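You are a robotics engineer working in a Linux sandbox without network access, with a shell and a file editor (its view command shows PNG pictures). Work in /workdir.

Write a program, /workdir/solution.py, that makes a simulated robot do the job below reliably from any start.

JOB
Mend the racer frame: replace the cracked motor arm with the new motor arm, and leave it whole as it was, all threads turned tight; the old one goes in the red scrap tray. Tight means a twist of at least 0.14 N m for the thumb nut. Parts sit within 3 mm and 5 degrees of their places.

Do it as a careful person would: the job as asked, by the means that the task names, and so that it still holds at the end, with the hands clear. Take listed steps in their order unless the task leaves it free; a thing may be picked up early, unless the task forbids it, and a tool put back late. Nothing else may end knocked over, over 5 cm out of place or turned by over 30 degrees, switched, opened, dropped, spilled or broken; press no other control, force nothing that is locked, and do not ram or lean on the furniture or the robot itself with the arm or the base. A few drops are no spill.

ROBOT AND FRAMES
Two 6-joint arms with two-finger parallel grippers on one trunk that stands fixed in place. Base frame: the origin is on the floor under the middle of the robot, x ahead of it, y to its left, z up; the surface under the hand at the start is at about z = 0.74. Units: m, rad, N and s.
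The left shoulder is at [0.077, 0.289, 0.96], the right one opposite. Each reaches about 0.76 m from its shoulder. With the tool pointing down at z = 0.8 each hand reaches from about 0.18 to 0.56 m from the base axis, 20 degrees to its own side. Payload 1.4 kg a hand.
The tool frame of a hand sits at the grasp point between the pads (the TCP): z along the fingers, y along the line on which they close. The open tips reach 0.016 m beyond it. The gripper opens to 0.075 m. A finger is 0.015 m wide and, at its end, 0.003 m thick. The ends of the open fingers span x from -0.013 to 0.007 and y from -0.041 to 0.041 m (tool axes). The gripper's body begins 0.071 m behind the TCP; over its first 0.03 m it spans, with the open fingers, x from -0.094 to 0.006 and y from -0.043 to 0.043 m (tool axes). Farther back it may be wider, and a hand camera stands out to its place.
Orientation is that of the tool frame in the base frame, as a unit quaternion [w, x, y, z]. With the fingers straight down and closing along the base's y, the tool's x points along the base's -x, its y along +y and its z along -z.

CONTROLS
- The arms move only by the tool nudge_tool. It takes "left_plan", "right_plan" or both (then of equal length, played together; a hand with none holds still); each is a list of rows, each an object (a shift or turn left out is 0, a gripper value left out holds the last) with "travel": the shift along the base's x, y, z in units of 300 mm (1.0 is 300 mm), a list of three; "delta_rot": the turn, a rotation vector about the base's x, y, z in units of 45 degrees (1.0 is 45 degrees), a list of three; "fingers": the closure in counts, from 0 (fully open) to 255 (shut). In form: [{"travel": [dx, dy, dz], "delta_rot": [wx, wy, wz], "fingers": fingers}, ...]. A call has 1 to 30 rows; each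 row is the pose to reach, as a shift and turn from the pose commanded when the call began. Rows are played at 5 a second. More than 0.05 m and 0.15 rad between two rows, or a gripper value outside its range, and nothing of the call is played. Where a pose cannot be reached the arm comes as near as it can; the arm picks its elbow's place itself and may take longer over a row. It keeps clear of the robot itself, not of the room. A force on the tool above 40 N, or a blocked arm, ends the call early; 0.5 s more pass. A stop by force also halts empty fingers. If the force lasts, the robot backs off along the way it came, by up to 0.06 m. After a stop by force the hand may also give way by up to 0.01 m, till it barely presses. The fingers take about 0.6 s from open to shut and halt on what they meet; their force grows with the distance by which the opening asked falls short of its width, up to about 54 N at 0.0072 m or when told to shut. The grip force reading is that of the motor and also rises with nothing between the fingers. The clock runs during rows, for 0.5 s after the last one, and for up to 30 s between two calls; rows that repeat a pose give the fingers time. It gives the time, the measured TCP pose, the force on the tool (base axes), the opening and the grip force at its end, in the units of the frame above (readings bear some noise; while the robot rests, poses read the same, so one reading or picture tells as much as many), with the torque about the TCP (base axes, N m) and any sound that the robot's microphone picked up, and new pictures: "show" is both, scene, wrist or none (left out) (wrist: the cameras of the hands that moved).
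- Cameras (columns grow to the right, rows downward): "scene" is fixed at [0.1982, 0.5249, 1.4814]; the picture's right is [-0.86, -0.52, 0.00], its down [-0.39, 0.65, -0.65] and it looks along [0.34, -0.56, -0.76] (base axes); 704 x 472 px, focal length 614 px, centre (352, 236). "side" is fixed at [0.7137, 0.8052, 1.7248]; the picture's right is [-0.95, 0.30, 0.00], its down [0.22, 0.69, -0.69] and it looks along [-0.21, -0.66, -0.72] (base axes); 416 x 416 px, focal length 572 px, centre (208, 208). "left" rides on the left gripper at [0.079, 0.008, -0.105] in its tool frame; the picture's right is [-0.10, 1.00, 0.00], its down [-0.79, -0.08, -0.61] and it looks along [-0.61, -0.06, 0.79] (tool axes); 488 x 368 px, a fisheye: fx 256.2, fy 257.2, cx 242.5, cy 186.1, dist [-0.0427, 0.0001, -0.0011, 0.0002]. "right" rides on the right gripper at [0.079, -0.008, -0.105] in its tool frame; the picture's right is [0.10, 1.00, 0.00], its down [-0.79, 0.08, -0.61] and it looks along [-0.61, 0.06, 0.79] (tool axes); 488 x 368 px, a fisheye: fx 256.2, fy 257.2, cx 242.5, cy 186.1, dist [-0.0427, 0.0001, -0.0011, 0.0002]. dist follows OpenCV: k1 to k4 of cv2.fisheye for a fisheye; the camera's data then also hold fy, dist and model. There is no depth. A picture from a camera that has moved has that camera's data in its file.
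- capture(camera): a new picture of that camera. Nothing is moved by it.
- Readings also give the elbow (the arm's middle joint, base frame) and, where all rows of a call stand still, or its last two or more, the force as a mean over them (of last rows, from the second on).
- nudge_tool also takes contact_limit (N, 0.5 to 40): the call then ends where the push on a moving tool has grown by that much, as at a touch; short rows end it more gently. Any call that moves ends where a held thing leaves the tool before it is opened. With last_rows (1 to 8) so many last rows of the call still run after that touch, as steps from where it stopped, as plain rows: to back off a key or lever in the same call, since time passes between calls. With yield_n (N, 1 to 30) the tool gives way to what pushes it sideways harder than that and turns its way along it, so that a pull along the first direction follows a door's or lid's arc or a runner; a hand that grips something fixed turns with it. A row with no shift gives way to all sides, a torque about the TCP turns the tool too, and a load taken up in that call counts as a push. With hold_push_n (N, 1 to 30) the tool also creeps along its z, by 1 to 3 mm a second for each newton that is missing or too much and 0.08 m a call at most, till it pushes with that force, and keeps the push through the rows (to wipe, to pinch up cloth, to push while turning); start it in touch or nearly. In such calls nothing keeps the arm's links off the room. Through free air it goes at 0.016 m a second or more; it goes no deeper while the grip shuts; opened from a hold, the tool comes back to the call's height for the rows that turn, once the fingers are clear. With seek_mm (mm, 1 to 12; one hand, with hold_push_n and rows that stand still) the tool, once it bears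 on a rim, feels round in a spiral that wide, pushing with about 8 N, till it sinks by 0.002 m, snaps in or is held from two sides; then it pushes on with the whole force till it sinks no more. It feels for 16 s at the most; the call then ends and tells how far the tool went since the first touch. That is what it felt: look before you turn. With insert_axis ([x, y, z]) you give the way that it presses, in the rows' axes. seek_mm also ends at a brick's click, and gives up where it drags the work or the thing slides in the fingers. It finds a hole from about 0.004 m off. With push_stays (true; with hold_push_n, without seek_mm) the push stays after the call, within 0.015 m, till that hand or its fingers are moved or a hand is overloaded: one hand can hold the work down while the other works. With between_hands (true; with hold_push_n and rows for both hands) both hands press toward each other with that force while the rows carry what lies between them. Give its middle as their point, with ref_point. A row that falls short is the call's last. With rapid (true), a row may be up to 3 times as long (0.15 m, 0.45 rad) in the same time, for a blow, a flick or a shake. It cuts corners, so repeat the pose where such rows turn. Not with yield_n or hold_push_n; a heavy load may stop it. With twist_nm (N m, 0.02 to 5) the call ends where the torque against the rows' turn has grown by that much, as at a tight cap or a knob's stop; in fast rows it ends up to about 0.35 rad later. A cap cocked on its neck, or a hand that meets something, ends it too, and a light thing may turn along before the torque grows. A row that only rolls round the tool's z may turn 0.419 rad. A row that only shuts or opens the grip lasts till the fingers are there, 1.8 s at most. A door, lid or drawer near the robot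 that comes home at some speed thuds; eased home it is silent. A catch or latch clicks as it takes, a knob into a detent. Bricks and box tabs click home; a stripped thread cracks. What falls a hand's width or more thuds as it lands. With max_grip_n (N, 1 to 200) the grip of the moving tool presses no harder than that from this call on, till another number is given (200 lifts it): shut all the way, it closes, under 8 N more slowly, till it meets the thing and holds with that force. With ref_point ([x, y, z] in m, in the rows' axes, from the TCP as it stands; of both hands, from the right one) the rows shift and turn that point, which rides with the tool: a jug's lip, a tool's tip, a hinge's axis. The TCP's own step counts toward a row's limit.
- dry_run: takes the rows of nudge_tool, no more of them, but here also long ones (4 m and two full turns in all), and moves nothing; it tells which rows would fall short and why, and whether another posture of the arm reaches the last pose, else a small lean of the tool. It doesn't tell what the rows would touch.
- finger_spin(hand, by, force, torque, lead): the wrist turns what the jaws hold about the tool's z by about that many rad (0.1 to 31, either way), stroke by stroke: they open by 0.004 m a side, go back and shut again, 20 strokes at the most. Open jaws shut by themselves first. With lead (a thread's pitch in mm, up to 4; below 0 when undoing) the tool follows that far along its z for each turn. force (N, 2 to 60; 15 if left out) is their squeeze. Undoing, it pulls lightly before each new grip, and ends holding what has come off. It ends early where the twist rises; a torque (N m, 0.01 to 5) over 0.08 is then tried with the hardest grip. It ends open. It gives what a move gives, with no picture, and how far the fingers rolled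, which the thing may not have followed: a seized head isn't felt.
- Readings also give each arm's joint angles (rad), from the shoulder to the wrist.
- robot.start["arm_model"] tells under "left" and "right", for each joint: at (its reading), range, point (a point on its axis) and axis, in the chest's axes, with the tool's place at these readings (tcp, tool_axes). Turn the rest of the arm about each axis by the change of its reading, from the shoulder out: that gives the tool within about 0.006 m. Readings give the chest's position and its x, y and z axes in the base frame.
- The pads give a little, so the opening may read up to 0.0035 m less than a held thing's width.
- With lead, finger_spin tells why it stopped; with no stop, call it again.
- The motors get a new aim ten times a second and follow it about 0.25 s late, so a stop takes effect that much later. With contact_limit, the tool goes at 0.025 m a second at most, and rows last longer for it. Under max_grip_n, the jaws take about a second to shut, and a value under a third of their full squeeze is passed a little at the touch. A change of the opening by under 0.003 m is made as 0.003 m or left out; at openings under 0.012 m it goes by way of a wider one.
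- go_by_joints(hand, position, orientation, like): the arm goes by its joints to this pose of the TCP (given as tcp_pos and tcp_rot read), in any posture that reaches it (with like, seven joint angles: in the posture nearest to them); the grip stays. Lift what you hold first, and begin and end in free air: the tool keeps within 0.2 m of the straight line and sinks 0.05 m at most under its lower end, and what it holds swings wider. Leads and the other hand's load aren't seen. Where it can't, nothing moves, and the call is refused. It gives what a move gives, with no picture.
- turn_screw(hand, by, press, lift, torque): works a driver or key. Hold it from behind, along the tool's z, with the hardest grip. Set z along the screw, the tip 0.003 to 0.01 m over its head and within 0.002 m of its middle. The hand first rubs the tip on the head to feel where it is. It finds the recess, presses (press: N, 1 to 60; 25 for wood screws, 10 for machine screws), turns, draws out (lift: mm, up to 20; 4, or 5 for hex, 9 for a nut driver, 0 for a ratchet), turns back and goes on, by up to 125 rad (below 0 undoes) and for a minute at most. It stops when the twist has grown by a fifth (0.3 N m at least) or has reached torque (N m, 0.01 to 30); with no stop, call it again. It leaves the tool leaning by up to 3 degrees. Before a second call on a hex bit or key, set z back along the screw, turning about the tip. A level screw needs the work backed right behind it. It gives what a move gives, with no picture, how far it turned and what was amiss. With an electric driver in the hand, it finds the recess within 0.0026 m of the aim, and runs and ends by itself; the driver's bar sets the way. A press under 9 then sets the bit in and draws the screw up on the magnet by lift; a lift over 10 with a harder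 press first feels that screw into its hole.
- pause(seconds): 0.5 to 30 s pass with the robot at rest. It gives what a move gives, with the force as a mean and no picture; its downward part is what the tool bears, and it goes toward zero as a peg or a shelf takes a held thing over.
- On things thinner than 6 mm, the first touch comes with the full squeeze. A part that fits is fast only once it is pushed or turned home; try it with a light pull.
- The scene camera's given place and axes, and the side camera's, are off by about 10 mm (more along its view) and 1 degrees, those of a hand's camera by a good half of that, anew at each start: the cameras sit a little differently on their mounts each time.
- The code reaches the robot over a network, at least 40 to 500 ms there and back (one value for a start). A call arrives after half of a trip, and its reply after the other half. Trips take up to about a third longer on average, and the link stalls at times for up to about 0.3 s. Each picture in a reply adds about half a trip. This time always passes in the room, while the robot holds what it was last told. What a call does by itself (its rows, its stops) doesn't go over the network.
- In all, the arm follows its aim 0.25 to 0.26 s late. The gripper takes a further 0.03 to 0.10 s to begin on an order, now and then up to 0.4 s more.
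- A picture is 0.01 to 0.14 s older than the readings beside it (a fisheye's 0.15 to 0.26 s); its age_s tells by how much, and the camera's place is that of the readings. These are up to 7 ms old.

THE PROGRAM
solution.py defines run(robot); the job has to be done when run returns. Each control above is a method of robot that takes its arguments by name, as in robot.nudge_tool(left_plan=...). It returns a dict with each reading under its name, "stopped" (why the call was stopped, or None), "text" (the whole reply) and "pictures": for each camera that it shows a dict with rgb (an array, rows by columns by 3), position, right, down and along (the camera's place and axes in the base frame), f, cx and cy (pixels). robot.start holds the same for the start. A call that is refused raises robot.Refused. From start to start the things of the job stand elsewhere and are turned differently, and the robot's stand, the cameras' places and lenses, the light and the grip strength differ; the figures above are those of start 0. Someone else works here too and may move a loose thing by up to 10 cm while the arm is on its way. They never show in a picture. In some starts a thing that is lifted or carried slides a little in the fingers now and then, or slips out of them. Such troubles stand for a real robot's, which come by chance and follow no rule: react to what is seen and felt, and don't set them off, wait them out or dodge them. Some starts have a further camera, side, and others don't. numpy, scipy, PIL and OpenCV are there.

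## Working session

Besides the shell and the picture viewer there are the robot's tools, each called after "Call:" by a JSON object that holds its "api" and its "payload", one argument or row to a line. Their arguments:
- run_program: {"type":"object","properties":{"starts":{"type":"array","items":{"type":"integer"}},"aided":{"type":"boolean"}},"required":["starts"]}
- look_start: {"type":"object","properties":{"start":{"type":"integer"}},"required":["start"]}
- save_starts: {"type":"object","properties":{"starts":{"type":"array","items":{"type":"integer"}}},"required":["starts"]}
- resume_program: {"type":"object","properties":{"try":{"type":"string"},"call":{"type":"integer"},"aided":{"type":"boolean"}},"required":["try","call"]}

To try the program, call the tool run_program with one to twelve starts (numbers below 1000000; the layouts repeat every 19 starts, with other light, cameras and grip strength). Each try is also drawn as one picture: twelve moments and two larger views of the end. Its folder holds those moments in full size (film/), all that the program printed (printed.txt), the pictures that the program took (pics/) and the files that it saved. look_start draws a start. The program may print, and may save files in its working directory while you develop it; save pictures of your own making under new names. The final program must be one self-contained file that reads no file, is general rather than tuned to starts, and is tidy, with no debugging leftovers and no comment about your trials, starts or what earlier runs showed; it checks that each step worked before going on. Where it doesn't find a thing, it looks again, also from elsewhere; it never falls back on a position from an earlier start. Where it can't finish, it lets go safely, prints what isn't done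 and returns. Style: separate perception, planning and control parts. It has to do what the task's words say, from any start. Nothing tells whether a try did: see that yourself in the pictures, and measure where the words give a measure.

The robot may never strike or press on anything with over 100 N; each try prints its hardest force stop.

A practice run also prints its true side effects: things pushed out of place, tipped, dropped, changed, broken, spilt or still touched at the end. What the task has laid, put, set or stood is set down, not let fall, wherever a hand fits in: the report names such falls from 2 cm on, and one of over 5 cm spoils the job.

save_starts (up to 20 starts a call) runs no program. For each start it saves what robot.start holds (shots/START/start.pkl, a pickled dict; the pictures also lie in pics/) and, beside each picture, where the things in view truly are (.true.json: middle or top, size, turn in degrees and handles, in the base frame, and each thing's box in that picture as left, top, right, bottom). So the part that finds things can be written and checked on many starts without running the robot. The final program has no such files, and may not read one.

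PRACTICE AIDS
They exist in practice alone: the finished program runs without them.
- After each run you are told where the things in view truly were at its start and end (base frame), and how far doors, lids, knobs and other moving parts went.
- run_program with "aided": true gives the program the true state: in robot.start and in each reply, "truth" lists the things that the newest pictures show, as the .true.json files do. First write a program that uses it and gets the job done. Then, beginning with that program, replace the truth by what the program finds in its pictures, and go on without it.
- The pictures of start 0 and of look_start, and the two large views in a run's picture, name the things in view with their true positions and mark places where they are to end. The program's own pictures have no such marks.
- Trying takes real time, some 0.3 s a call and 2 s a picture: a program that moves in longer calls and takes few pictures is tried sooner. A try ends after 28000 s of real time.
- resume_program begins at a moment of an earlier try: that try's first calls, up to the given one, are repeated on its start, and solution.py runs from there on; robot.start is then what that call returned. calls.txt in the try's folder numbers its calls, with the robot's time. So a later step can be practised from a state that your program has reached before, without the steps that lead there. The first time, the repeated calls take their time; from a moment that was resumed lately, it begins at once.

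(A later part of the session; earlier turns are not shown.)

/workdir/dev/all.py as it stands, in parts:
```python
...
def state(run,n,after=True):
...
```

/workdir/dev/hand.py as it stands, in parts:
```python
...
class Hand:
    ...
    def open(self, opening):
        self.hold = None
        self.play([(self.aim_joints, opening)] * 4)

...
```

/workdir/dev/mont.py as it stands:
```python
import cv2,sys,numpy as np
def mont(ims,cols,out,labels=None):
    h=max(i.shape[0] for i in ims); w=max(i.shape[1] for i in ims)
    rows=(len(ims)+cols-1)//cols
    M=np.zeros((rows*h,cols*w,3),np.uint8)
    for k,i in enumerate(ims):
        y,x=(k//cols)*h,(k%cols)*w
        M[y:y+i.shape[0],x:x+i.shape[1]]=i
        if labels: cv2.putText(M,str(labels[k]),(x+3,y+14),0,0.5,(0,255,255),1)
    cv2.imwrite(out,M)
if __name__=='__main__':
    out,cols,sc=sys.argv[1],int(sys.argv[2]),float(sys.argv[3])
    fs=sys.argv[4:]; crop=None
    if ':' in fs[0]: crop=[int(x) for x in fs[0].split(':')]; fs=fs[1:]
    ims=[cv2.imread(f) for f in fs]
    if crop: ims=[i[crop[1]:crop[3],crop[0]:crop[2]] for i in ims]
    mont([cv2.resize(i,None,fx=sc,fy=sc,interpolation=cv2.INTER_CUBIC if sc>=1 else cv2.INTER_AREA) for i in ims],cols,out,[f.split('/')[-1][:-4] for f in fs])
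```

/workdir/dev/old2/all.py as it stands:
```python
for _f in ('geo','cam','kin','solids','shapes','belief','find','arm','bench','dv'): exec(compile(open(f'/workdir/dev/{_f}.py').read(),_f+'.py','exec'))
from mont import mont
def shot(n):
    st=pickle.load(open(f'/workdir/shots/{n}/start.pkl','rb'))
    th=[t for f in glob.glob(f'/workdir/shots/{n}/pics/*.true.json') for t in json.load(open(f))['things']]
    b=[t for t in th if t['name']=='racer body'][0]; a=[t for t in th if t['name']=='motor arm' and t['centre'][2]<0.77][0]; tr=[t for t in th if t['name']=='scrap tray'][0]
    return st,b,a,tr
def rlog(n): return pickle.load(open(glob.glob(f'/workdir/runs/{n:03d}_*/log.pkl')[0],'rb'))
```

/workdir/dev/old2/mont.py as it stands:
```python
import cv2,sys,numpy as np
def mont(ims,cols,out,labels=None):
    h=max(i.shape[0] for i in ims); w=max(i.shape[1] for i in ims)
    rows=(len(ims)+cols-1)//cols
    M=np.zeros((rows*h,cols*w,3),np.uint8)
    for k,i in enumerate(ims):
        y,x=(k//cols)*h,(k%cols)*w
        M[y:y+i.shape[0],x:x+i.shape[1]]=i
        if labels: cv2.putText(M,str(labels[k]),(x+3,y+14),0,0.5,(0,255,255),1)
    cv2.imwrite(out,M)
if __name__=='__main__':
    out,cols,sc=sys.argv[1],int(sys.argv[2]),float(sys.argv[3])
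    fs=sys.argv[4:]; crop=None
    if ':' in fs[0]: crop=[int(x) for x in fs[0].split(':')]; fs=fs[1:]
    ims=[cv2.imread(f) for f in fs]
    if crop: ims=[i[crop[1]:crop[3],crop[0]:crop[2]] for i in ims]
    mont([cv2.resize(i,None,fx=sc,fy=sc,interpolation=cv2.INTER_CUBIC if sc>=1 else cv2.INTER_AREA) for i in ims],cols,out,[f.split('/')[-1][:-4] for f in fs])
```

Call:
{"api": "run_program", "payload": {
  "starts": [3,4,7],
  "aided": true
}}

```text
start 3: the program ran to its end; ended at 45 s after 11 calls; force stops 0; side effects: ar cover is still touched; ar nut1 is still touched; picture: runs/013_start3/film.png
truly, at the start (base frame, m): motor arm middle [0.529, 0.101, 0.78], turned -45.0 degrees; motor arm middle [0.529, 0.199, 0.78], turned 45.0 degrees; motor arm middle [0.431, 0.199, 0.78], turned 135.0 degrees; motor arm middle [0.515, 0.344, 0.757], turned -107.0 degrees; clamp plate middle [0.48, 0.15, 0.779], turned -90.0 degrees; thumb nut middle [0.428, 0.15, 0.781], turned -90.0 degrees; thumb nut middle [0.532, 0.15, 0.781], turned -90.0 degrees; cracked motor arm middle [0.431, 0.101, 0.78], turned -135.0 degrees; red scrap tray top [0.47, -0.1, 0.744], turned -90.0 degrees; receiver box middle [0.265, 0.17, 0.755], turned -96.0 degrees; racer body middle [0.48, 0.15, 0.763], turned -90.0 degrees; scrap tray middle [0.47, -0.1, 0.754], turned -90.0 degrees
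truly, at the end (base frame, m): motor arm middle [0.53, 0.101, 0.78], turned -45.0 degrees; motor arm middle [0.53, 0.199, 0.78], turned 45.0 degrees; motor arm middle [0.43, 0.199, 0.78], turned 136.0 degrees; motor arm middle [0.515, 0.344, 0.757], turned -107.0 degrees; clamp plate middle [0.481, 0.15, 0.779], turned -90.0 degrees; thumb nut middle [0.429, 0.15, 0.781], turned 89.0 degrees; thumb nut middle [0.533, 0.15, 0.781], turned -90.0 degrees; cracked motor arm middle [0.431, 0.1, 0.78], turned -134.0 degrees; red scrap tray top [0.47, -0.1, 0.744], turned -90.0 degrees; racer body middle [0.481, 0.15, 0.763], turned -90.0 degrees; receiver box middle [0.265, 0.17, 0.755], turned -96.0 degrees; scrap tray middle [0.47, -0.1, 0.754], turned -90.0 degrees; leaflet middle [0.773, 0.231, 0.873], turned -78.0 degrees
[2] step 1: the thumb nut was not where it was expected
[3] step 1: the thumb nut was not where it was expected
[11] step 1: the thumb nut was not where it was expected
NOT DONE taking a thumb nut off

start 4: the program ran to its end; ended at 497 s after 131 calls; force stops 0; side effects: ar body was pushed out of place; picture: runs/013_start4/film.png
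truly, at the start (base frame, m): motor arm middle [0.579, 0.101, 0.78], turned -45.0 degrees; motor arm middle [0.579, 0.199, 0.78], turned 45.0 degrees; motor arm middle [0.481, 0.199, 0.78], turned 135.0 degrees; motor arm middle [0.514, 0.387, 0.757], turned 166.0 degrees; clamp plate middle [0.53, 0.15, 0.779], turned -90.0 degrees; thumb nut middle [0.478, 0.15, 0.781], turned -90.0 degrees; thumb nut middle [0.582, 0.15, 0.781], turned -90.0 degrees; cracked motor arm middle [0.481, 0.101, 0.78], turned -135.0 degrees; red scrap tray top [0.52, -0.1, 0.744], turned -90.0 degrees; receiver box middle [0.315, 0.17, 0.755], turned -96.0 degrees; racer body middle [0.53, 0.15, 0.763], turned -90.0 degrees; scrap tray middle [0.52, -0.1, 0.754], turned -90.0 degrees
truly, at the end (base frame, m): motor arm middle [0.396, 0.024, 0.757], turned -49.0 degrees; motor arm middle [0.478, 0.065, 0.777], turned -43.0 degrees; motor arm middle [0.486, 0.132, 0.761], turned 118.0 degrees; motor arm middle [0.514, 0.387, 0.757], turned 166.0 degrees; clamp plate middle [0.481, 0.07, 0.786], turned 96.0 degrees; thumb nut middle [0.52, 0.303, 0.748], turned -5.0 degrees; thumb nut middle [0.432, 0.067, 0.796], turned -138.0 degrees; cracked motor arm middle [0.403, 0.126, 0.757], turned -107.0 degrees; red scrap tray top [0.52, -0.1, 0.744], turned -90.0 degrees; racer body middle [0.424, 0.116, 0.769], turned -177.0 degrees; receiver box middle [0.315, 0.17, 0.755], turned -96.0 degrees; scrap tray middle [0.52, -0.1, 0.754], turned -90.0 degrees; leaflet middle [0.827, 0.248, 0.873], turned -101.0 degrees
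[129] step 3: the clamp plate was not where it was expected
[130] step 3: the clamp plate was not where it was expected
[131] step 3: the clamp plate was not where it was expected
NOT DONE taking the clamp plate off

start 7: the program ran to its end; ended at 17 s after 4 calls; force stops 0; side effects: none; picture: runs/013_start7/film.png
truly, at the start (base frame, m): motor arm middle [0.579, 0.001, 0.78], turned -45.0 degrees; motor arm middle [0.579, 0.099, 0.78], turned 45.0 degrees; motor arm middle [0.481, 0.099, 0.78], turned 135.0 degrees; motor arm middle [0.538, 0.241, 0.757], turned 44.0 degrees; clamp plate middle [0.53, 0.05, 0.779], turned -90.0 degrees; thumb nut middle [0.478, 0.05, 0.781], turned -90.0 degrees; thumb nut middle [0.582, 0.05, 0.781], turned -90.0 degrees; cracked motor arm middle [0.481, 0.001, 0.78], turned -135.0 degrees; red scrap tray top [0.52, -0.2, 0.744], turned -90.0 degrees; receiver box middle [0.315, 0.07, 0.755], turned -96.0 degrees; scrap tray middle [0.52, -0.2, 0.754], turned -90.0 degrees; racer body middle [0.53, 0.05, 0.763], turned -90.0 degrees
truly, at the end (base frame, m): motor arm middle [0.579, 0.001, 0.78], turned -45.0 degrees; motor arm middle [0.579, 0.099, 0.78], turned 45.0 degrees; motor arm middle [0.481, 0.099, 0.78], turned 135.0 degrees; motor arm middle [0.538, 0.241, 0.757], turned 44.0 degrees; clamp plate middle [0.53, 0.05, 0.779], turned -90.0 degrees; thumb nut middle [0.478, 0.05, 0.781], turned -90.0 degrees; thumb nut middle [0.582, 0.05, 0.781], turned -90.0 degrees; cracked motor arm middle [0.481, 0.001, 0.78], turned -135.0 degrees; red scrap tray top [0.52, -0.2, 0.744], turned -90.0 degrees; racer body middle [0.53, 0.05, 0.763], turned -90.0 degrees; receiver box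 middle [0.315, 0.07, 0.755], turned -96.0 degrees; scrap tray middle [0.52, -0.2, 0.754], turned -90.0 degrees; leaflet middle [0.846, 0.155, 0.873], turned -86.0 degrees
[2] step 1: the thumb nut was not where it was expected
[3] step 1: the thumb nut was not where it was expected
[4] step 1: the thumb nut was not where it was expected
NOT DONE taking a thumb nut off
```

```bash
cd /workdir/runs; cut -c1-230 013_start3/dbg.txt; cut -c1-230 013_start7/dbg.txt; cut -c1-230 013_start4/dbg.txt | sed -n 1,175p
```

```text
[0] ==== STEP 0 finding the racer and its cracked arm
    register scene True
    register scene True
    register right True
    register left True
    register side True
    search scene motor arm 0.94 [ 537.  414.    0. -110.    0.]
    search side motor arm 0.96 [ 534.  414.    0. -105.    0.]
    search scene scrap tray 0.99 [465. -96.   0.  90.   0.]
    search side scrap tray 0.98 [468. -96.   0.  90.   0.]
[0] ==== STEP 1 taking a thumb nut off
    sweep [ 10. -90.  90.]
[0] -- rest
[1] -- close_in
[2] BAD tip [429.9 155.   74.4 -90.5] w39.0 F[-2.3  0.5  0.7] racer 157/941 body 8/142 crk 4/62 n0 53/100 n1 21/80 plate 1/150 tray 0/39 h -0.04 | thumb true [428 150  41] y-90 t0 err [ 0.2  8.7 -0. ]
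    register left False
[2] SETBACK the thumb nut was not where it was expected
[2] ==== STEP 1 taking a thumb nut off
    sweep [ 10. -90.  90.]
[2] -- rest
[2] -- close_in
[3] BAD tip [425.3 160.3  76.4 -89.7] w39.0 F[-1.   0.1 -0.7] racer 109/911 body 3/120 crk 1/66 n0 35/100 n1 32/79 plate 0/152 h -0.04 | thumb true [428 150  41] y-90 t0 err [ 0.2  8.7 -0. ]
    register left True
[3] SETBACK the thumb nut was not where it was expected
[3] ==== STEP 1 taking a thumb nut off
    sweep [ 10. -90.  90.]
[3] -- rest
[3] -- close_in
[4] ok  tip [428.4 158.4  75.7 -89.8] w39.0 F[-0.6  1.2  0.1] racer 716/900 body 118/139 crk 44/61 n0 83/92 n1 54/72 plate 97/148 tray 0/3 h -0.01 | thumb true [428 150  41] y-90 t0 err [ 1.   6.8 -0. ]
[5] ok  tip [427.4 157.5  60.4 -90. ] w39.0 F[ 1.  -0.4  0.5] racer 680/836 body 90/112 crk 52/63 n0 78/82 n1 65/73 plate 95/142 h 0.02 | thumb true [428 150  41] y-90 t0 err [1.  6.7 0. ]
[6] ok  tip [426.3 158.   36.4 -90.1] w39.0 F[-0.9  0.7  0.8] racer 519/623 body 71/88 crk 10/12 n0 68/71 n1 69/74 plate 99/128 h 0.05 | thumb true [428 150  41] y-90 t0 err [1.  6.7 0.1]
[7] ok  tip [426.4 157.9  36.5 -90. ] w39.0 F[-1.7  0.6  0.6] racer 518/629 body 71/88 crk 12/13 n0 68/73 n1 65/74 plate 103/128 h 0.07 | thumb true [428 150  41] y-90 t0 err [1.  6.7 0.1]
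[8] ok  tip [430.4 156.2  38.8 -90.1] w39.0 F[-2.4  0.9  0.4] racer 598/714 body 91/105 crk 20/20 n0 66/76 n1 66/73 plate 106/127 h 0.08 | thumb true [428 150  41] y-90 t0 err [1.  6.7 0.1]
[9] ok  tip [429.2 155.5  38.  -89.7] w39.0 F[1.4 0.1 0.3] racer 576/685 body 79/91 crk 18/20 n0 70/75 n1 67/72 plate 97/126 h 0.10 | thumb true [428 150  41] y-90 t0 err [1.  6.8 0.1]
[10]     T [0.07, 0.15, -0.05] F [-0.1, 1.0, -0.1] w20.8 g58
[11] BAD tip [424.2 163.2  41.4 -88.3] w32.8 F[1.8 0.5 1.7] racer 135/674 body 1/93 crk 0/11 n0 29/61 n1 47/81 plate 1/131 h 0.63 | thumb true [429 150  41] y89 t0 err [0.1 6.9 0.6]
    register left False
[11] SETBACK the thumb nut was not where it was expected
[0] ==== STEP 0 finding the racer and its cracked arm
    register scene True
    register scene True
    register right True
    register left True
    register side True
    search scene motor arm 0.99 [489. 189.   0.  40.   0.]
    search side motor arm 0.99 [492. 189.   0.  50.   0.]
    search scene scrap tray 0.99 [ 525. -207.    0.   90.    0.]
    search side scrap tray 0.28 [ 519. -204.    0.   85.    0.]
[0] ==== STEP 1 taking a thumb nut off
    sweep [ 10. -90.  85.]
[0] -- rest
[1] -- close_in
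[2] BAD tip [487.9  45.3  78.9 -90.2] w38.9 F[-2.6  0.4  0.9] racer 74/926 body 4/139 crk 0/66 n0 52/92 n1 10/74 plate 2/140 tray 6/121 h 0.02 | thumb true [478  50  41] y-90 t0 err [ 5.4 -1.3  0. ]
    register left False
[2] SETBACK the thumb nut was not where it was expected
[2] ==== STEP 1 taking a thumb nut off
    sweep [ 10. -90.  85.]
[2] -- rest
[2] -- close_in
[3] BAD tip [483.4  45.4  75.7 -89. ] w38.9 F[ 1.8 -1.2  0.7] racer 179/882 body 4/132 crk 0/70 n0 43/70 n1 42/72 plate 6/145 tray 0/137 h -0.01 | thumb true [478  50  41] y-90 t0 err [ 8.3 -5.4 -0. ]
    register left False
[3] SETBACK the thumb nut was not where it was expected
[3] ==== STEP 1 taking a thumb nut off
    sweep [ 10. -90.  85.]
[3] -- rest
[3] -- close_in
[4] BAD tip [482.6  44.8  77.9 -90.2] w38.9 F[-1.5  0.8  0. ] racer 34/905 body 2/132 crk 0/73 n0 12/79 n1 14/75 plate 0/144 tray 0/107 h -0.01 | thumb true [478  50  41] y-90 t0 err [ 8.3 -5.4 -0. ]
    register left True
[4] SETBACK the thumb nut was not where it was expected
[0] ==== STEP 0 finding the racer and its cracked arm
    register scene True
    register scene True
    register right True
    register left True
    register side True
    search scene motor arm 0.99 [582. 372.   0. 155.   0.]
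    search side motor arm 0.99 [597. 378.   0. 170.   0.]
    search scene scrap tray 0.72 [534. -78.   0.  85.   0.]
    search side scrap tray 1.00 [ 531. -102.    0.   90.    0.]
[0] ==== STEP 1 taking a thumb nut off
    sweep [ 10. -90.  90.]
[0] -- rest
[1] -- close_in
[2] ok  tip [493.8 158.4  71.8 -89.8] w39.0 F[-0.9  0.8  0.3] racer 784/910 body 139/146 crk 43/50 n0 74/82 n1 63/73 plate 103/134 h -0.07 | thumb true [478 150  41] y-90 t0 err [10.   5.4 -0.1]
[3] ok  tip [486.  157.   54.9 -89.8] w39.0 F[2.1 0.3 0.1] racer 676/810 body 99/109 crk 56/63 n0 72/82 n1 64/71 plate 98/132 h -0.07 | thumb true [478 150  41] y-90 t0 err [10.   5.5 -0.1]
[4] ok  tip [486.  156.4  55.4 -89.9] w39.0 F[ 0.2  0.5 -0.4] racer 672/813 body 95/111 crk 59/64 n0 71/81 n1 62/73 plate 100/132 h -0.07 | thumb true [478 150  41] y-90 t0 err [10.   5.5 -0.1]
[5] ok  tip [486.8 156.1  56.8 -90. ] w39.0 F[ 0.   0.7 -0.8] racer 685/824 body 102/115 crk 56/63 n0 75/82 n1 64/73 plate 98/131 h -0.08 | thumb true [478 150  41] y-90 t0 err [10.1  5.6 -0.1]
[6] ok  tip [488.4 155.1  36.9 -90. ] w39.0 F[-0.4  0.3  0.2] racer 554/698 body 88/105 crk 15/22 n0 59/76 n1 64/73 plate 97/127 h -0.08 | thumb true [478 150  41] y-90 t0 err [10.2  5.5 -0.1]
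[7]     T [-0.15, -0.23, -0.02] F [-1.8, 1.9, 0.2] w20.8 g54
[8] ok  tip [487.9 157.4  35.9 -90. ] w32.8 F[ 1.   0.7 -1. ] racer 545/685 body 87/103 crk 14/18 n0 62/72 n1 61/73 plate 100/131 h 0.42 | thumb true [478 149  41] y90 t0 err [10.4  6.5  0.4]
[9] ok  tip [487.1 156.4  37.1 -89.9] w32.8 F[-1.1 -0.2 -0.9] racer 567/702 body 99/106 crk 18/22 n0 62/73 n1 69/74 plate 94/134 h 0.39 | thumb true [478 149  41] y90 t0 err [10.4  6.5  0.4]
[10]     T [-0.12, -0.21, -0.03] F [-1.1, 2.1, 0.7] w20.8 g54
[11] ok  tip [488.9 155.7  37.9 -90.2] w32.8 F[-1.1  0.  -0.8] racer 595/723 body 96/107 crk 21/25 n0 60/66 n1 67/73 plate 98/133 h 0.73 | thumb true [478 149  42] y-90 t0 err [10.5  6.5 -0.3]
[13]     T [-0.05, -0.13, -0.05] F [-0.8, 2.5, 0.8] w20.8 g54
[14] ok  tip [487.9 155.9  38.  -90.1] w32.8 F[-2.   0.6 -0.4] racer 585/722 body 95/108 crk 21/25 n0 59/69 n1 63/73 plate 100/134 h 1.22 | thumb true [478 149  42] y89 t0 err [10.7  6.8  0.2]
[16]     T [-0.08, -0.08, 0.0] F [-0.9, 1.5, 0.3] w20.8 g33
[17] ok  tip [486.9 155.6  38.  -89.8] w32.8 F[-1.3  0.3  0.6] racer 582/714 body 98/108 crk 17/25 n0 64/72 n1 63/73 plate 98/134 h 1.49 | thumb true [478 149  43] y-91 t0 err [10.6  6.7 -0.5]
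[19]     T [-0.13, -0.05, -0.01] F [-0.6, 1.6, 0.6] w20.8 g32
[20] ok  tip [488.3 156.4  38.3 -89.8] w32.8 F[-0.2  0.4  0.3] racer 574/718 body 84/107 crk 21/25 n0 61/70 n1 65/73 plate 97/134 h 2.05 | thumb true [478 149  43] y87 t0 err [10.6  7.   0.1]
[22]     T [-0.08, -0.07, -0.01] F [-0.9, 1.6, 0.6] w20.8 g32
[23] ok  tip [487.1 156.7  38.9 -89.9] w32.8 F[-0.3  0.  -0.2] racer 578/704 body 93/106 crk 19/24 n0 64/70 n1 69/73 plate 97/133 h 2.66 | thumb true [478 149  44] y-93 t0 err [10.7  6.9 -0.3]
[24] ok  tip [488.1 155.8  39.1 -90. ] w32.8 F[ 0.3  0.  -0.3] racer 606/738 body 94/108 crk 24/31 n0 64/73 n1 66/74 plate 103/134 h 2.57 | thumb true [478 149  44] y-93 t0 err [10.6  7.  -0.4]
[25]     T [-0.09, -0.01, -0.04] F [-0.8, 0.9, 0.1] w20.8 g33
[26] ok  tip [489.  157.4  40.6 -89.9] w32.8 F[ 0.5  0.3 -0.2] racer 603/735 body 95/108 crk 27/30 n0 66/71 n1 65/73 plate 101/132 h 3.11 | thumb true [478 149  44] y86 t0 err [10.8  6.9  0.1]
[27] ok  tip [487.6 155.2  40.9 -90.2] w32.8 F[-0.5  0.4 -0.4] racer 603/754 body 89/108 crk 36/42 n0 64/71 n1 71/74 plate 97/136 h 3.10 | thumb true [478 149  44] y86 t0 err [10.8  7.   0.1]
[29]     T [-0.1, -0.14, 0.02] F [-2.0, 1.3, 0.0] w20.8 g33
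[30] ok  tip [488.3 156.9  41.2 -90. ] w32.8 F[-1.7  0.8 -0.2] racer 605/746 body 90/109 crk 27/37 n0 67/69 n1 66/73 plate 101/136 h 3.54 | thumb true [478 149  45] y-94 t0 err [10.8  7.  -0.5]
[31]     T [-0.08, -0.09, -0.01] F [-1.3, 1.5, -0.1] w20.8 g32
[32] ok  tip [488.1 156.3  40.7 -89.9] w32.8 F[-0.9  0.1  0.4] racer 618/744 body 93/107 crk 33/38 n0 64/71 n1 68/74 plate 101/134 h 4.03 | thumb true [478 149  45] y86 t0 err [10.8  7.   0. ]
[34]     T [-0.14, -0.06, -0.01] F [-1.5, 1.9, 0.8] w20.8 g32
[35] ok  tip [488.5 156.6  41.4 -89.9] w32.8 F[-1.1  0.1 -0.4] racer 622/751 body 94/109 crk 29/37 n0 65/70 n1 66/73 plate 106/136 h 4.65 | thumb true [478 149  46] y-95 t0 err [10.8  7.1 -0.3]
[37]     T [-0.07, -0.15, -0.02] F [-0.4, 1.7, 0.4] w20.8 g33
[39] comes_off False [3.9, -0.1, 2.4] [([0.53, 0.15, 0.763], 0)]
[40] ok  tip [487.6 156.8  43.1 -89.7] w32.8 F[-1.6  1.3 -0.5] racer 623/751 body 99/111 crk 35/42 n0 61/71 n1 69/73 plate 97/136 h 5.05 | thumb true [478 149  46] y85 t0 err [10.6  6.9  0.1]
[42]     T [-0.03, -0.11, 0.0] F [-0.8, 0.4, -0.1] w20.8 g32
[44] comes_off False [0.3, 1.3, 0.0] [([0.53, 0.15, 0.763], 0)]
[45] ok  tip [487.9 156.6  44.1 -90.1] w32.8 F[-0.1  0.6 -0.4] racer 638/773 body 91/110 crk 41/48 n0 64/70 n1 65/74 plate 104/138 h 5.58 | thumb true [478 149  47] y-96 t0 err [10.6  7.  -0.4]
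[47]     T [0.02, -0.08, 0.0] F [-2.0, 0.5, -0.1] w20.8 g32
[48] -- take_hold
[48] comes_off True [1.4, -0.1, 0.3] [([0.53, 0.15, 0.763], 0)]
[48] -- lift
[49] ok  tip [486.6 153.9  58.7  89.2] w20.8 F[-1.1  0.6 -0.7] racer 655/789 body 96/110 crk 41/54 n0 45/50 n1 84/90 plate 73/147 held [-53.3  -1.5  54.3  -0.4   1.2] | thumb true [477 149  61] y84 t2 err [9.5 3.6 1.3]
[49] -- park
    parking [528.  312.    0.  -89.1   0. ]
[51] -- set_down
[52] ok  tip [531.5 308.6  88.7  -0.1] w20.8 F[ 1.1 -0.5  0.6] racer 711/932 body 101/118 crk 20/21 n0 48/51 n1 75/81 plate 136/188 new 28/177 tray 37/109 held [ -6.2 154.4  84.  -90.1   0.3] | thumb true [523 302  89] y-5 t2 err 
[53] ok  tip [528.  313.9  17.1  -0.2] w20.8 F[ 0.7 -0.4  0.2] racer 258/370 body 3/22 n0 50/50 plate 63/86 new 20/191 held [ -9.5 159.5  12.2 -90.2   0.5] | thumb true [520 304  17] y-5 t3 err [7.1 9.9 3.2]
[54] ok  tip [527.2 314.4   8.7   0.1] w20.8 F[0.7 0.2 2.6] racer 200/299 body 4/15 n0 50/51 plate 53/64 new 20/193 held [-10.1 159.9   3.6 -90.    0.4] | thumb true [519 304   8] y-5 t3 err [ 7.4 10.4  3.6]
[55] ok  tip [527.3 314.4   8.7   0. ] w20.8 F[-0.1  0.3  4.1] racer 193/299 body 5/15 n0 50/51 plate 54/64 new 19/193 held [ -9.9 159.9   3.6 -90.1   0.3] | thumb true [519 304   8] y-5 t3 err [ 7.6 10.5  3.6]
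[56] ok  tip [527.4 314.2   8.8   0.1] w20.8 F[-1.   0.3  4.5] racer 209/299 body 7/15 n0 51/51 plate 54/64 new 20/193 held [ -9.8 159.4   3.6 -89.9   0.3] | thumb true [520 304   8] y-5 t3 err [ 6.9 10.3  3.6]
[57] ok  tip [527.6 314.1   8.6   0.1] w20.8 F[-1.1  1.3  7. ] racer 235/299 body 7/15 n0 49/51 plate 54/64 new 24/193 held [ -9.5 159.1   3.3 -89.9   0.3] | thumb true [520 304   8] y-5 t3 err [ 7.1 10.2  3.3]
[58] ok  tip [527.6 314.    8.1   0.2] w20.8 F[-3.7  1.3  8.5] racer 243/297 body 7/14 n0 50/51 plate 53/64 new 20/193 held [ -9.4 158.7   2.7 -89.8   0.1] | thumb true [520 303   8] y-5 t3 err [ 7.2 11.   2.7]
[59] ok  tip [527.7 313.9   8.    0.3] w20.8 F[-1.1  1.3  8.8] racer 235/298 body 7/16 n0 50/51 plate 53/64 new 23/193 held [ -9.2 158.4   2.5 -89.7   0.2] | thumb true [520 303   8] y-5 t3 err [ 7.5 10.9  2.5]
[59] -- let_go
[61] ok  tip [525.7 311.7  28.3   0.2] w38.8 F[ 2.6  0.1 -0.3] racer 341/471 body 26/59 crk 1/3 n0 88/94 plate 53/106 new 20/189 tray 21/25 | thumb true [520 303   8] y-5 t0 err [ 7.8 10.7  0. ]
[61] ==== STEP 2 taking a thumb nut off
    sweep [ 25. -85.  55.]
[61] -- rest
[61] -- close_in
[62] ok  tip [583.6 155.2  69.4 -84.4] w38.8 F[-2.3  0.7  0.3] racer 705/828 body 120/145 crk 62/75 n1 69/85 plate 119/160 tray 68/198 h -0.11 | thumb true [582 150  41] y-89 t0 err [ 8.   7.4 -0.1]
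[63] ok  tip [599.1 152.2  73.2 -86.1] w38.8 F[-0.6  1.1  0.8] racer 651/808 body 112/129 crk 50/60 n1 72/92 plate 109/165 tray 131/229 h -0.10 | thumb true [582 150  41] y-89 t0 err [ 8.   7.4 -0.1]
[64] ok  tip [586.5 154.5  53.8 -84.9] w38.8 F[ 2.1 -0.6 -1.2] racer 613/729 body 108/122 crk 67/78 n1 70/80 plate 100/140 tray 55/156 h -0.08 | thumb true [582 150  41] y-89 t0 err [ 8.1  7.5 -0.1]
[65] ok  tip [581.9 156.3  50.3 -84.3] w38.8 F[ 1.6 -0.7  1.3] racer 532/717 body 87/121 crk 69/79 n1 57/71 plate 91/124 tray 56/130 h -0.05 | thumb true [582 150  41] y-90 t0 err [ 8.2  7.6 -0.1]
[66] ok  tip [581.8 157.   46.8 -84.1] w38.8 F[-0.8  1.3  0.4] racer 607/727 body 105/121 crk 74/82 n1 65/73 plate 111/134 tray 33/116 h -0.03 | thumb true [582 150  41] y-90 t0 err [ 8.3  7.7 -0. ]
[67] ok  tip [583.3 156.8  53.3 -84.3] w38.8 F[ 1.1 -0.5 -0.7] racer 603/723 body 110/121 crk 70/80 n1 69/74 plate 94/121 tray 47/140 h -0.01 | thumb true [582 150  41] y-90 t0 err [ 8.2  7.7 -0. ]
[68] ok  tip [588.3 156.1  58.4 -84.9] w38.8 F[-0.3  0.   0.3] racer 628/736 body 109/123 crk 66/78 n1 73/82 plate 105/139 tray 40/168 h 0.00 | thumb true [582 150  41] y-90 t0 err [8.3 7.7 0. ]
[69] ok  tip [588.5 155.8  40.9 -84.9] w38.8 F[-1.6  0.   0.1] racer 557/669 body 93/106 crk 73/82 n1 69/77 plate 129/135 tray 20/110 h 0.02 | thumb true [582 150  41] y-90 t0 err [8.3 7.7 0. ]
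[70] ok  tip [591.1 155.4  39.5 -85.1] w38.8 F[ 0.6  0.4 -0.1] racer 531/648 body 90/99 crk 73/81 n1 69/77 plate 121/136 tray 31/108 h 0.03 | thumb true [582 150  41] y-90 t0 err [8.3 7.7 0. ]
[71]     T [-0.07, -0.1, -0.04] F [-4.4, 2.4, 0.6] w20.6 g54
[72] ok  tip [588.9 153.1  39.8 -85.4] w32.8 F[-5.2  0.1 -0.3] racer 497/659 body 88/97 crk 74/82 n1 66/77 plate 92/145 tray 27/118 h 0.52 | thumb true [582 150  41] y50 t0 err [8.7 7.5 0.5]
[73] ok  tip [589.8 154.9  36.  -85. ] w32.8 F[ 0.4 -1.3  2.4] racer 493/648 body 81/96 crk 74/82 n1 66/76 plate 92/139 tray 18/104 h 0.61 | thumb true [582 150  41] y50 t0 err [8.6 7.4 0.6]
[74] ok  tip [589.7 155.   37.9 -85.1] w32.8 F[ 0.1 -0.2  0.2] racer 521/657 body 89/98 crk 74/82 n1 69/78 plate 113/140 tray 13/110 h 0.65 | thumb true [582 150  41] y50 t0 err [8.6 7.4 0.6]
[75]     T [-0.04, -0.1, -0.03] F [-1.3, 0.4, 0.1] w20.4 g54
[76] ok  tip [589.8 153.   40.9 -85.2] w33.2 F[-4.1  1.4 -0.1] racer 528/656 body 95/102 crk 60/69 n1 71/81 plate 122/142 tray 29/120 h 1.07 | thumb true [582 149  42] y-170 t0 err [8.7 9.  0.1]
[77] ok  tip [588.4 155.7  36.6 -84.9] w33.2 F[ 3.3 -0.8  1.4] racer 514/658 body 85/98 crk 74/81 n1 70/80 plate 110/138 tray 17/106 h 1.11 | thumb true [582 149  42] y-170 t0 err [8.6 9.  0.1]
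[78] ok  tip [590.6 155.2  42.2 -84.9] w33.2 F[-0.8  0.1 -0.8] racer 538/646 body 95/104 crk 61/69 n1 74/79 plate 123/131 tray 31/120 h 1.10 | thumb true [582 149  42] y-170 t0 err [8.5 9.  0.1]
[79]     T [-0.01, -0.12, -0.07] F [-2.8, 0.4, -0.6] w20.8 g32
[80] ok  tip [589.4 154.2  38.3 -85. ] w32.8 F[ 2.9 -0.7  1.9] racer 513/651 body 84/101 crk 61/71 n1 68/80 plate 117/143 tray 29/110 h 1.48 | thumb true [582 150  42] y-30 t0 err [8.4 8.5 0.5]
[81] ok  tip [587.9 156.   36.3 -84.9] w32.8 F[-1.1 -1.1  0.3] racer 503/642 body 82/98 crk 70/77 n1 60/75 plate 107/134 tray 20/104 h 1.53 | thumb true [582 150  42] y-30 t0 err [8.4 8.6 0.5]
[82] ok  tip [588.2 156.6  38.1 -84.8] w32.8 F[ 0.4  0.9 -0.3] racer 512/655 body 79/99 crk 67/76 n1 69/80 plate 106/136 tray 6/108 h 1.53 | thumb true [582 150  42] y-30 t0 err [8.4 8.7 0.5]
[83] ok  tip [589.1 157.5  36.5 -84.9] w32.8 F[ 2.2  0.2 -0.2] racer 508/643 body 91/98 crk 69/82 n1 57/72 plate 109/134 tray 15/104 h 1.54 | thumb true [582 150  42] y-30 t0 err [8.4 8.7 0.5]
[84] ok  tip [589.  157.5  36.4 -84.9] w32.8 F[ 2.6 -0.4  0.5] racer 522/642 body 91/98 crk 74/82 n1 61/70 plate 115/134 tray 6/104 h 1.53 | thumb true [582 150  42] y-30 t0 err [8.3 8.7 0.5]
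[85]     T [-0.03, -0.1, -0.04] F [-1.1, 0.3, 1.0] w20.8 g33
[86] ok  tip [590.  155.6  42.7 -85.2] w32.8 F[-1.7  0.1  0.5] racer 519/637 body 87/101 crk 56/67 n1 73/77 plate 121/129 tray 20/120 h 1.83 | thumb true [582 150  42] y109 t0 err [8.6 8.9 0.8]
[87]     T [-0.07, 0.01, -0.02] F [-1.6, 1.3, 1.4] w20.4 g33
[88] ok  tip [590.  154.7  40.3 -85. ] w33.4 F[-1.8  0.5  0.5] racer 525/645 body 90/100 crk 59/68 n1 65/77 plate 134/141 tray 20/116 h 2.14 | thumb true [582 150  43] y-111 t0 err [8.5 8.8 0.1]
[89] ok  tip [588.3 157.2  35.9 -85. ] w33.4 F[-3.1  0.3  0.5] racer 501/627 body 90/98 crk 57/67 n1 69/75 plate 114/131 tray 11/100 h 2.19 | thumb true [582 150  43] y-111 t0 err [8.5 8.8 0.2]
[90] ok  tip [590.4 156.9  40.9 -85. ] w33.4 F[-0.3  0.6 -0.6] racer 537/647 body 96/100 crk 60/68 n1 64/75 plate 136/144 tray 14/116 h 2.21 | thumb true [582 150  43] y-111 t0 err [8.5 8.8 0.2]
[91]     T [-0.03, -0.11, -0.04] F [-4.7, 2.3, -0.5] w20.8 g33
[92] ok  tip [593.1 153.9  45.2 -85.6] w32.8 F[ 3.5 -0.6 -0.4] racer 568/680 body 95/104 crk 59/70 n1 64/73 plate 117/145 tray 24/130 h 2.59 | thumb true [582 150  43] y30 t0 err [8.3 8.6 0.6]
[93] ok  tip [587.8 156.7  39.3 -84.7] w32.8 F[-0.7  0.6  0. ] racer 536/655 body 96/100 crk 71/80 n1 64/73 plate 124/142 tray 30/112 h 2.74 | thumb true [582 150  43] y30 t0 err [8.4 8.5 0.7]
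[94] ok  tip [592.1 156.2  41.  -85.1] w32.8 F[-2.   0.2 -0.6] racer 527/645 body 96/102 crk 61/69 n1 57/74 plate 137/146 tray 32/116 h 2.72 | thumb true [582 150  43] y30 t0 err [8.4 8.5 0.7]
[95]     T [-0.07, -0.05, -0.05] F [-1.6, 1.0, 0.2] w20.8 g32
[96] ok  tip [593.7 153.7  47.2 -85.3] w32.8 F[ 1.4 -0.7  0.3] racer 576/674 body 96/105 crk 57/70 n1 68/69 plate 124/148 tray 29/136 h 3.09 | thumb true [582 150  44] y170 t0 err [8.3 8.4 0.1]
[97] ok  tip [588.  155.2  36.  -84.8] w32.8 F[ 0.7 -1.1  2.7] racer 497/634 body 87/98 crk 68/76 n1 68/78 plate 117/137 tray 17/106 h 3.06 | thumb true [582 150  44] y170 t0 err [8.3 8.4 0.1]
[98] ok  tip [589.3 155.8  40.8 -84.9] w32.8 F[-1.1  0.5 -0.2] racer 539/651 body 91/101 crk 68/75 n1 63/75 plate 138/145 tray 19/116 h 3.03 | thumb true [582 150  44] y170 t0 err [8.3 8.4 0. ]
[99]     T [0.02, -0.1, -0.05] F [-5.1, 1.4, 1.0] w20.4 g32
[100] ok  tip [588.1 155.4  42.1 -85.3] w33.4 F[-4.1  0.8 -0.6] racer 538/647 body 98/104 crk 74/81 n1 66/75 plate 121/132 tray 20/116 h 3.22 | thumb true [582 151  44] y-51 t0 err [8.8 7.5 0.2]
[101] ok  tip [589.5 155.5  41.1 -85.1] w33.4 F[-2.5  0.5  0.6] racer 532/649 body 93/104 crk 64/74 n1 65/75 plate 136/145 tray 35/116 h 3.27 | thumb true [582 151  44] y-51 t0 err [8.8 7.5 0.3]
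[102]     T [0.02, -0.13, -0.05] F [-4.5, 2.4, -0.9] w20.8 g32
[103] ok  tip [588.5 156.1  39.4 -84.7] w32.8 F[ 3.7 -0.6  1.1] racer 513/641 body 91/103 crk 58/68 n1 67/77 plate 121/145 tray 28/112 h 3.80 | thumb true [582 150  44] y89 t0 err [8.4 8.9 0.8]
[104] ok  tip [587.2 156.8  37.5 -84.6] w32.8 F[ 1.8 -0.8 -0.4] racer 510/634 body 88/101 crk 67/75 n1 63/74 plate 106/133 tray 30/106 h 3.80 | thumb true [582 150  44] y89 t0 err [8.3 8.8 0.8]
[105] ok  tip [590.  157.4  41.4 -84.8] w32.8 F[-1.  -1.1 -0.8] racer 523/646 body 95/102 crk 57/67 n1 71/78 plate 125/144 tray 39/116 h 3.78 | thumb true [582 150  44] y89 t0 err [8.4 8.8 0.8]
[106]     T [0.03, -0.04, -0.02] F [2.0, -0.2, 0.6] w20.8 g32
[107] ok  tip [591.7 155.1  45.3 -85.1] w32.8 F[-0.2 -0.1  0.1] racer 560/675 body 97/103 crk 58/68 n1 69/77 plate 123/145 tray 36/128 h 4.20 | thumb true [582 150  45] y-131 t0 err [8.9 8.4 0.2]
[108]     T [-0.05, -0.08, -0.06] F [-1.2, 0.9, 0.0] w20.6 g32
[109] ok  tip [591.9 155.4  44.3 -85. ] w32.6 F[ 2.1 -1.  -0.1] racer 523/644 body 97/103 crk 58/68 n1 60/76 plate 122/136 tray 39/128 h 4.57 | thumb true [582 150  45] y9 t0 err [8.4 8.3 0.6]
[110]     T [-0.04, -0.12, -0.03] F [-4.9, 2.3, 0.0] w20.8 g32
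[111] ok  tip [591.8 154.2  47.1 -85.3] w32.8 F[ 2.   0.  -0.3] racer 560/680 body 98/107 crk 56/68 n1 63/76 plate 126/152 tray 46/136 h 4.89 | thumb true [582 150  46] y149 t0 err [ 8.3  8.1 -0.1]
[112] ok  tip [587.8 156.   40.9 -84.7] w32.8 F[ 1.1 -0.1  0. ] racer 537/649 body 95/104 crk 64/73 n1 73/80 plate 134/145 tray 46/118 h 4.83 | thumb true [582 150  46] y149 t0 err [ 8.4  8.  -0.2]
[113] ok  tip [592.3 155.2  45.3 -85.1] w32.8 F[ 1.7 -1.1  0.4] racer 540/674 body 96/107 crk 59/68 n1 64/79 plate 123/149 tray 42/130 h 4.81 | thumb true [582 150  46] y149 t0 err [ 8.4  7.9 -0.2]
[114]     T [-0.03, -0.1, -0.04] F [-2.3, 2.6, 0.2] w20.8 g32
[115] -- take_hold
[115] comes_off True [-1.8, 0.9, -1.4] [([0.53, 0.15, 0.768], 0)]
[115] -- lift
[116] ok  tip [592.8 156.3  61.1  53.9] w20.8 F[-1.1  0.5 -1.9] racer 87/732 body 2/145 crk 0/1 n0 79/91 n1 50/51 plate 2/178 new 70/173 held [52.2 -5.2 54.4 -1.1  1.4] | thumb true [586 149  61] y-71 t0 err [4.9 4.5 1.4]
[116] -- park
    parking [384.   96.    0.  -54.3   0. ]
[118] -- set_down
[119] ok  tip [500.4  33.   49.9 -10. ] w20.8 F[-0.8  2.1  1.4] racer 138/785 body 5/134 crk 1/84 n1 46/50 plate 5/187 tray 57/318 held [ -44.8 -123.    44.4  -64.5   19.8] | thumb true [489  30  50] y-134 t20 err [8.8 3.  1.9]
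[120] ok  tip [438.   68.4  62.8   6.7] w20.6 F[ 3.3 -1.5  8.4] racer 123/760 body 4/54 crk 0/94 n1 23/46 plate 2/168 new 6/44 tray 139/567 held [-103.3  -89.    55.6  -53.8   13.4] | thumb true [428  63  64] y-131 t5 err [ 6.8  5
[121] ok  tip [437.8  64.4  60.3   4.9] w20.8 F[-2.2 -0.2 15.9] racer 135/771 body 5/56 crk 1/88 n1 30/47 plate 0/165 new 0/28 tray 130/567 held [-103.4  -92.9   53.   -55.2   13.6] | thumb true [428  60  62] y-134 t2 err [ 6.7  4
[122] ok  tip [435.9  55.2  52.1   4.8] w21.8 F[ 0.  -1.1 15.9] racer 117/727 body 1/54 crk 4/79 n1 25/52 plate 0/160 new 0/3 tray 51/535 held [-105.7 -102.2   45.   -56.3   14. ] | thumb true [428  53  58] y-136 t12 err [ 4.7  2.
[123] ok  tip [435.5  54.4  51.6   4.9] w21.8 F[-1.7 -2.3 15.8] racer 130/725 body 1/54 crk 3/79 n1 27/51 plate 0/160 tray 40/530 held [-106.1 -102.9   44.6  -56.4   13.9] | thumb true [428  53  57] y-137 t13 err [ 4.4  1.6 -4.7]
[124] ok  tip [435.6  54.7  51.4   5.1] w21.8 F[-1.7 -2.6 17.7] racer 123/711 body 1/55 crk 1/77 n1 32/51 plate 0/161 tray 66/530 held [-106.  -102.8   44.4  -56.3   13.9] | thumb true [428  53  57] y-137 t14 err [ 4.4  1.8 -4.8]
[125] ok  tip [435.9  54.7  51.1   5.6] w21.8 F[-2.2 -3.1 19.2] racer 128/719 body 2/55 crk 3/79 n1 37/50 plate 0/161 tray 57/532 held [-105.6 -102.7   44.1  -56.1   14.2] | thumb true [429  53  57] y-137 t14 err [ 3.7  1.9 -5.1]
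[126] ok  tip [436.5  55.   51.    5.8] w21.8 F[-1.7 -3.6 17.6] racer 121/711 body 0/55 crk 0/77 n1 36/52 plate 0/161 tray 76/533 held [-105.  -102.4   43.9  -56.    14.4] | thumb true [429  53  57] y-137 t14 err [ 4.4  2.2 -5.3]
[126] -- let_go
[128] ok  tip [433.3  59.3  72.5   5.5] w38.8 F[ 0.4 -0.9 -1.2] racer 71/778 body 1/48 crk 1/78 n1 42/66 plate 2/170 new 6/33 tray 24/541 | thumb true [432  67  56] y-138 t12 err [  5.1 -13.1 -48. ]
[128] ==== STEP 3 taking the clamp plate off
    hold ('left', 0, 10)
[128] -- rest
[128] -- close_in
[129] BAD tip [534.6 161.7  78.3   0.1] w47.8 F[-1.9  0.5  0.9] racer 155/772 body 0/164 crk 6/95 n0 27/92 n1 14/49 plate 0/143 new 19/71 tray 14/320 | clamp true [481  70  46] y96 t13 err [54.7 87.3 -7. ]
    register left False
[129] SETBACK the clamp plate was not where it was expected
[129] ==== STEP 3 taking the clamp plate off
    hold ('left', 0, 10)
[129] -- rest
[129] -- close_in
[130] BAD tip [535.6 160.4  80.6   0.1] w47.8 F[-2.6  1.8  0. ] racer 153/776 body 0/164 crk 9/92 n0 25/88 n1 12/48 plate 0/148 new 25/72 tray 16/321 | clamp true [481  70  46] y96 t13 err [54.7 87.3 -7. ]
    register left False
[130] SETBACK the clamp plate was not where it was expected
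[130] ==== STEP 3 taking the clamp plate off
    hold ('left', 0, 10)
[130] -- rest
[130] -- close_in
[131] BAD tip [536.8 156.1  80.6  -0.3] w47.8 F[0.  0.2 0.7] racer 153/787 body 0/164 crk 7/97 n0 29/87 n1 15/46 plate 0/149 new 27/65 tray 17/331 | clamp true [481  70  46] y96 t13 err [54.7 87.3 -7. ]
    register left False
[131] SETBACK the clamp plate was not where it was expected
```

```bash
cd /workdir/dev; ls /workdir/runs/013_start4/pics | tail -3; python3 - <<'EOF'
exec(open('/workdir/dev/all.py').read())
ims=[]
for n in (116,119,129,131):
    rep,B,name,*_=state('013_start4',n); ims.append(cv2.resize((255*(B.views[name].rgb[:,:,::-1]/255)**0.8).astype(np.uint8),None,fx=2,fy=2,interpolation=cv2.INTER_CUBIC))
cv2.imwrite('/workdir/v/s.png',np.vstack([np.hstack(ims[:2]),np.hstack(ims[2:])]))
EOF
```

```text
168_left.png
169_left.json
169_left.png
```

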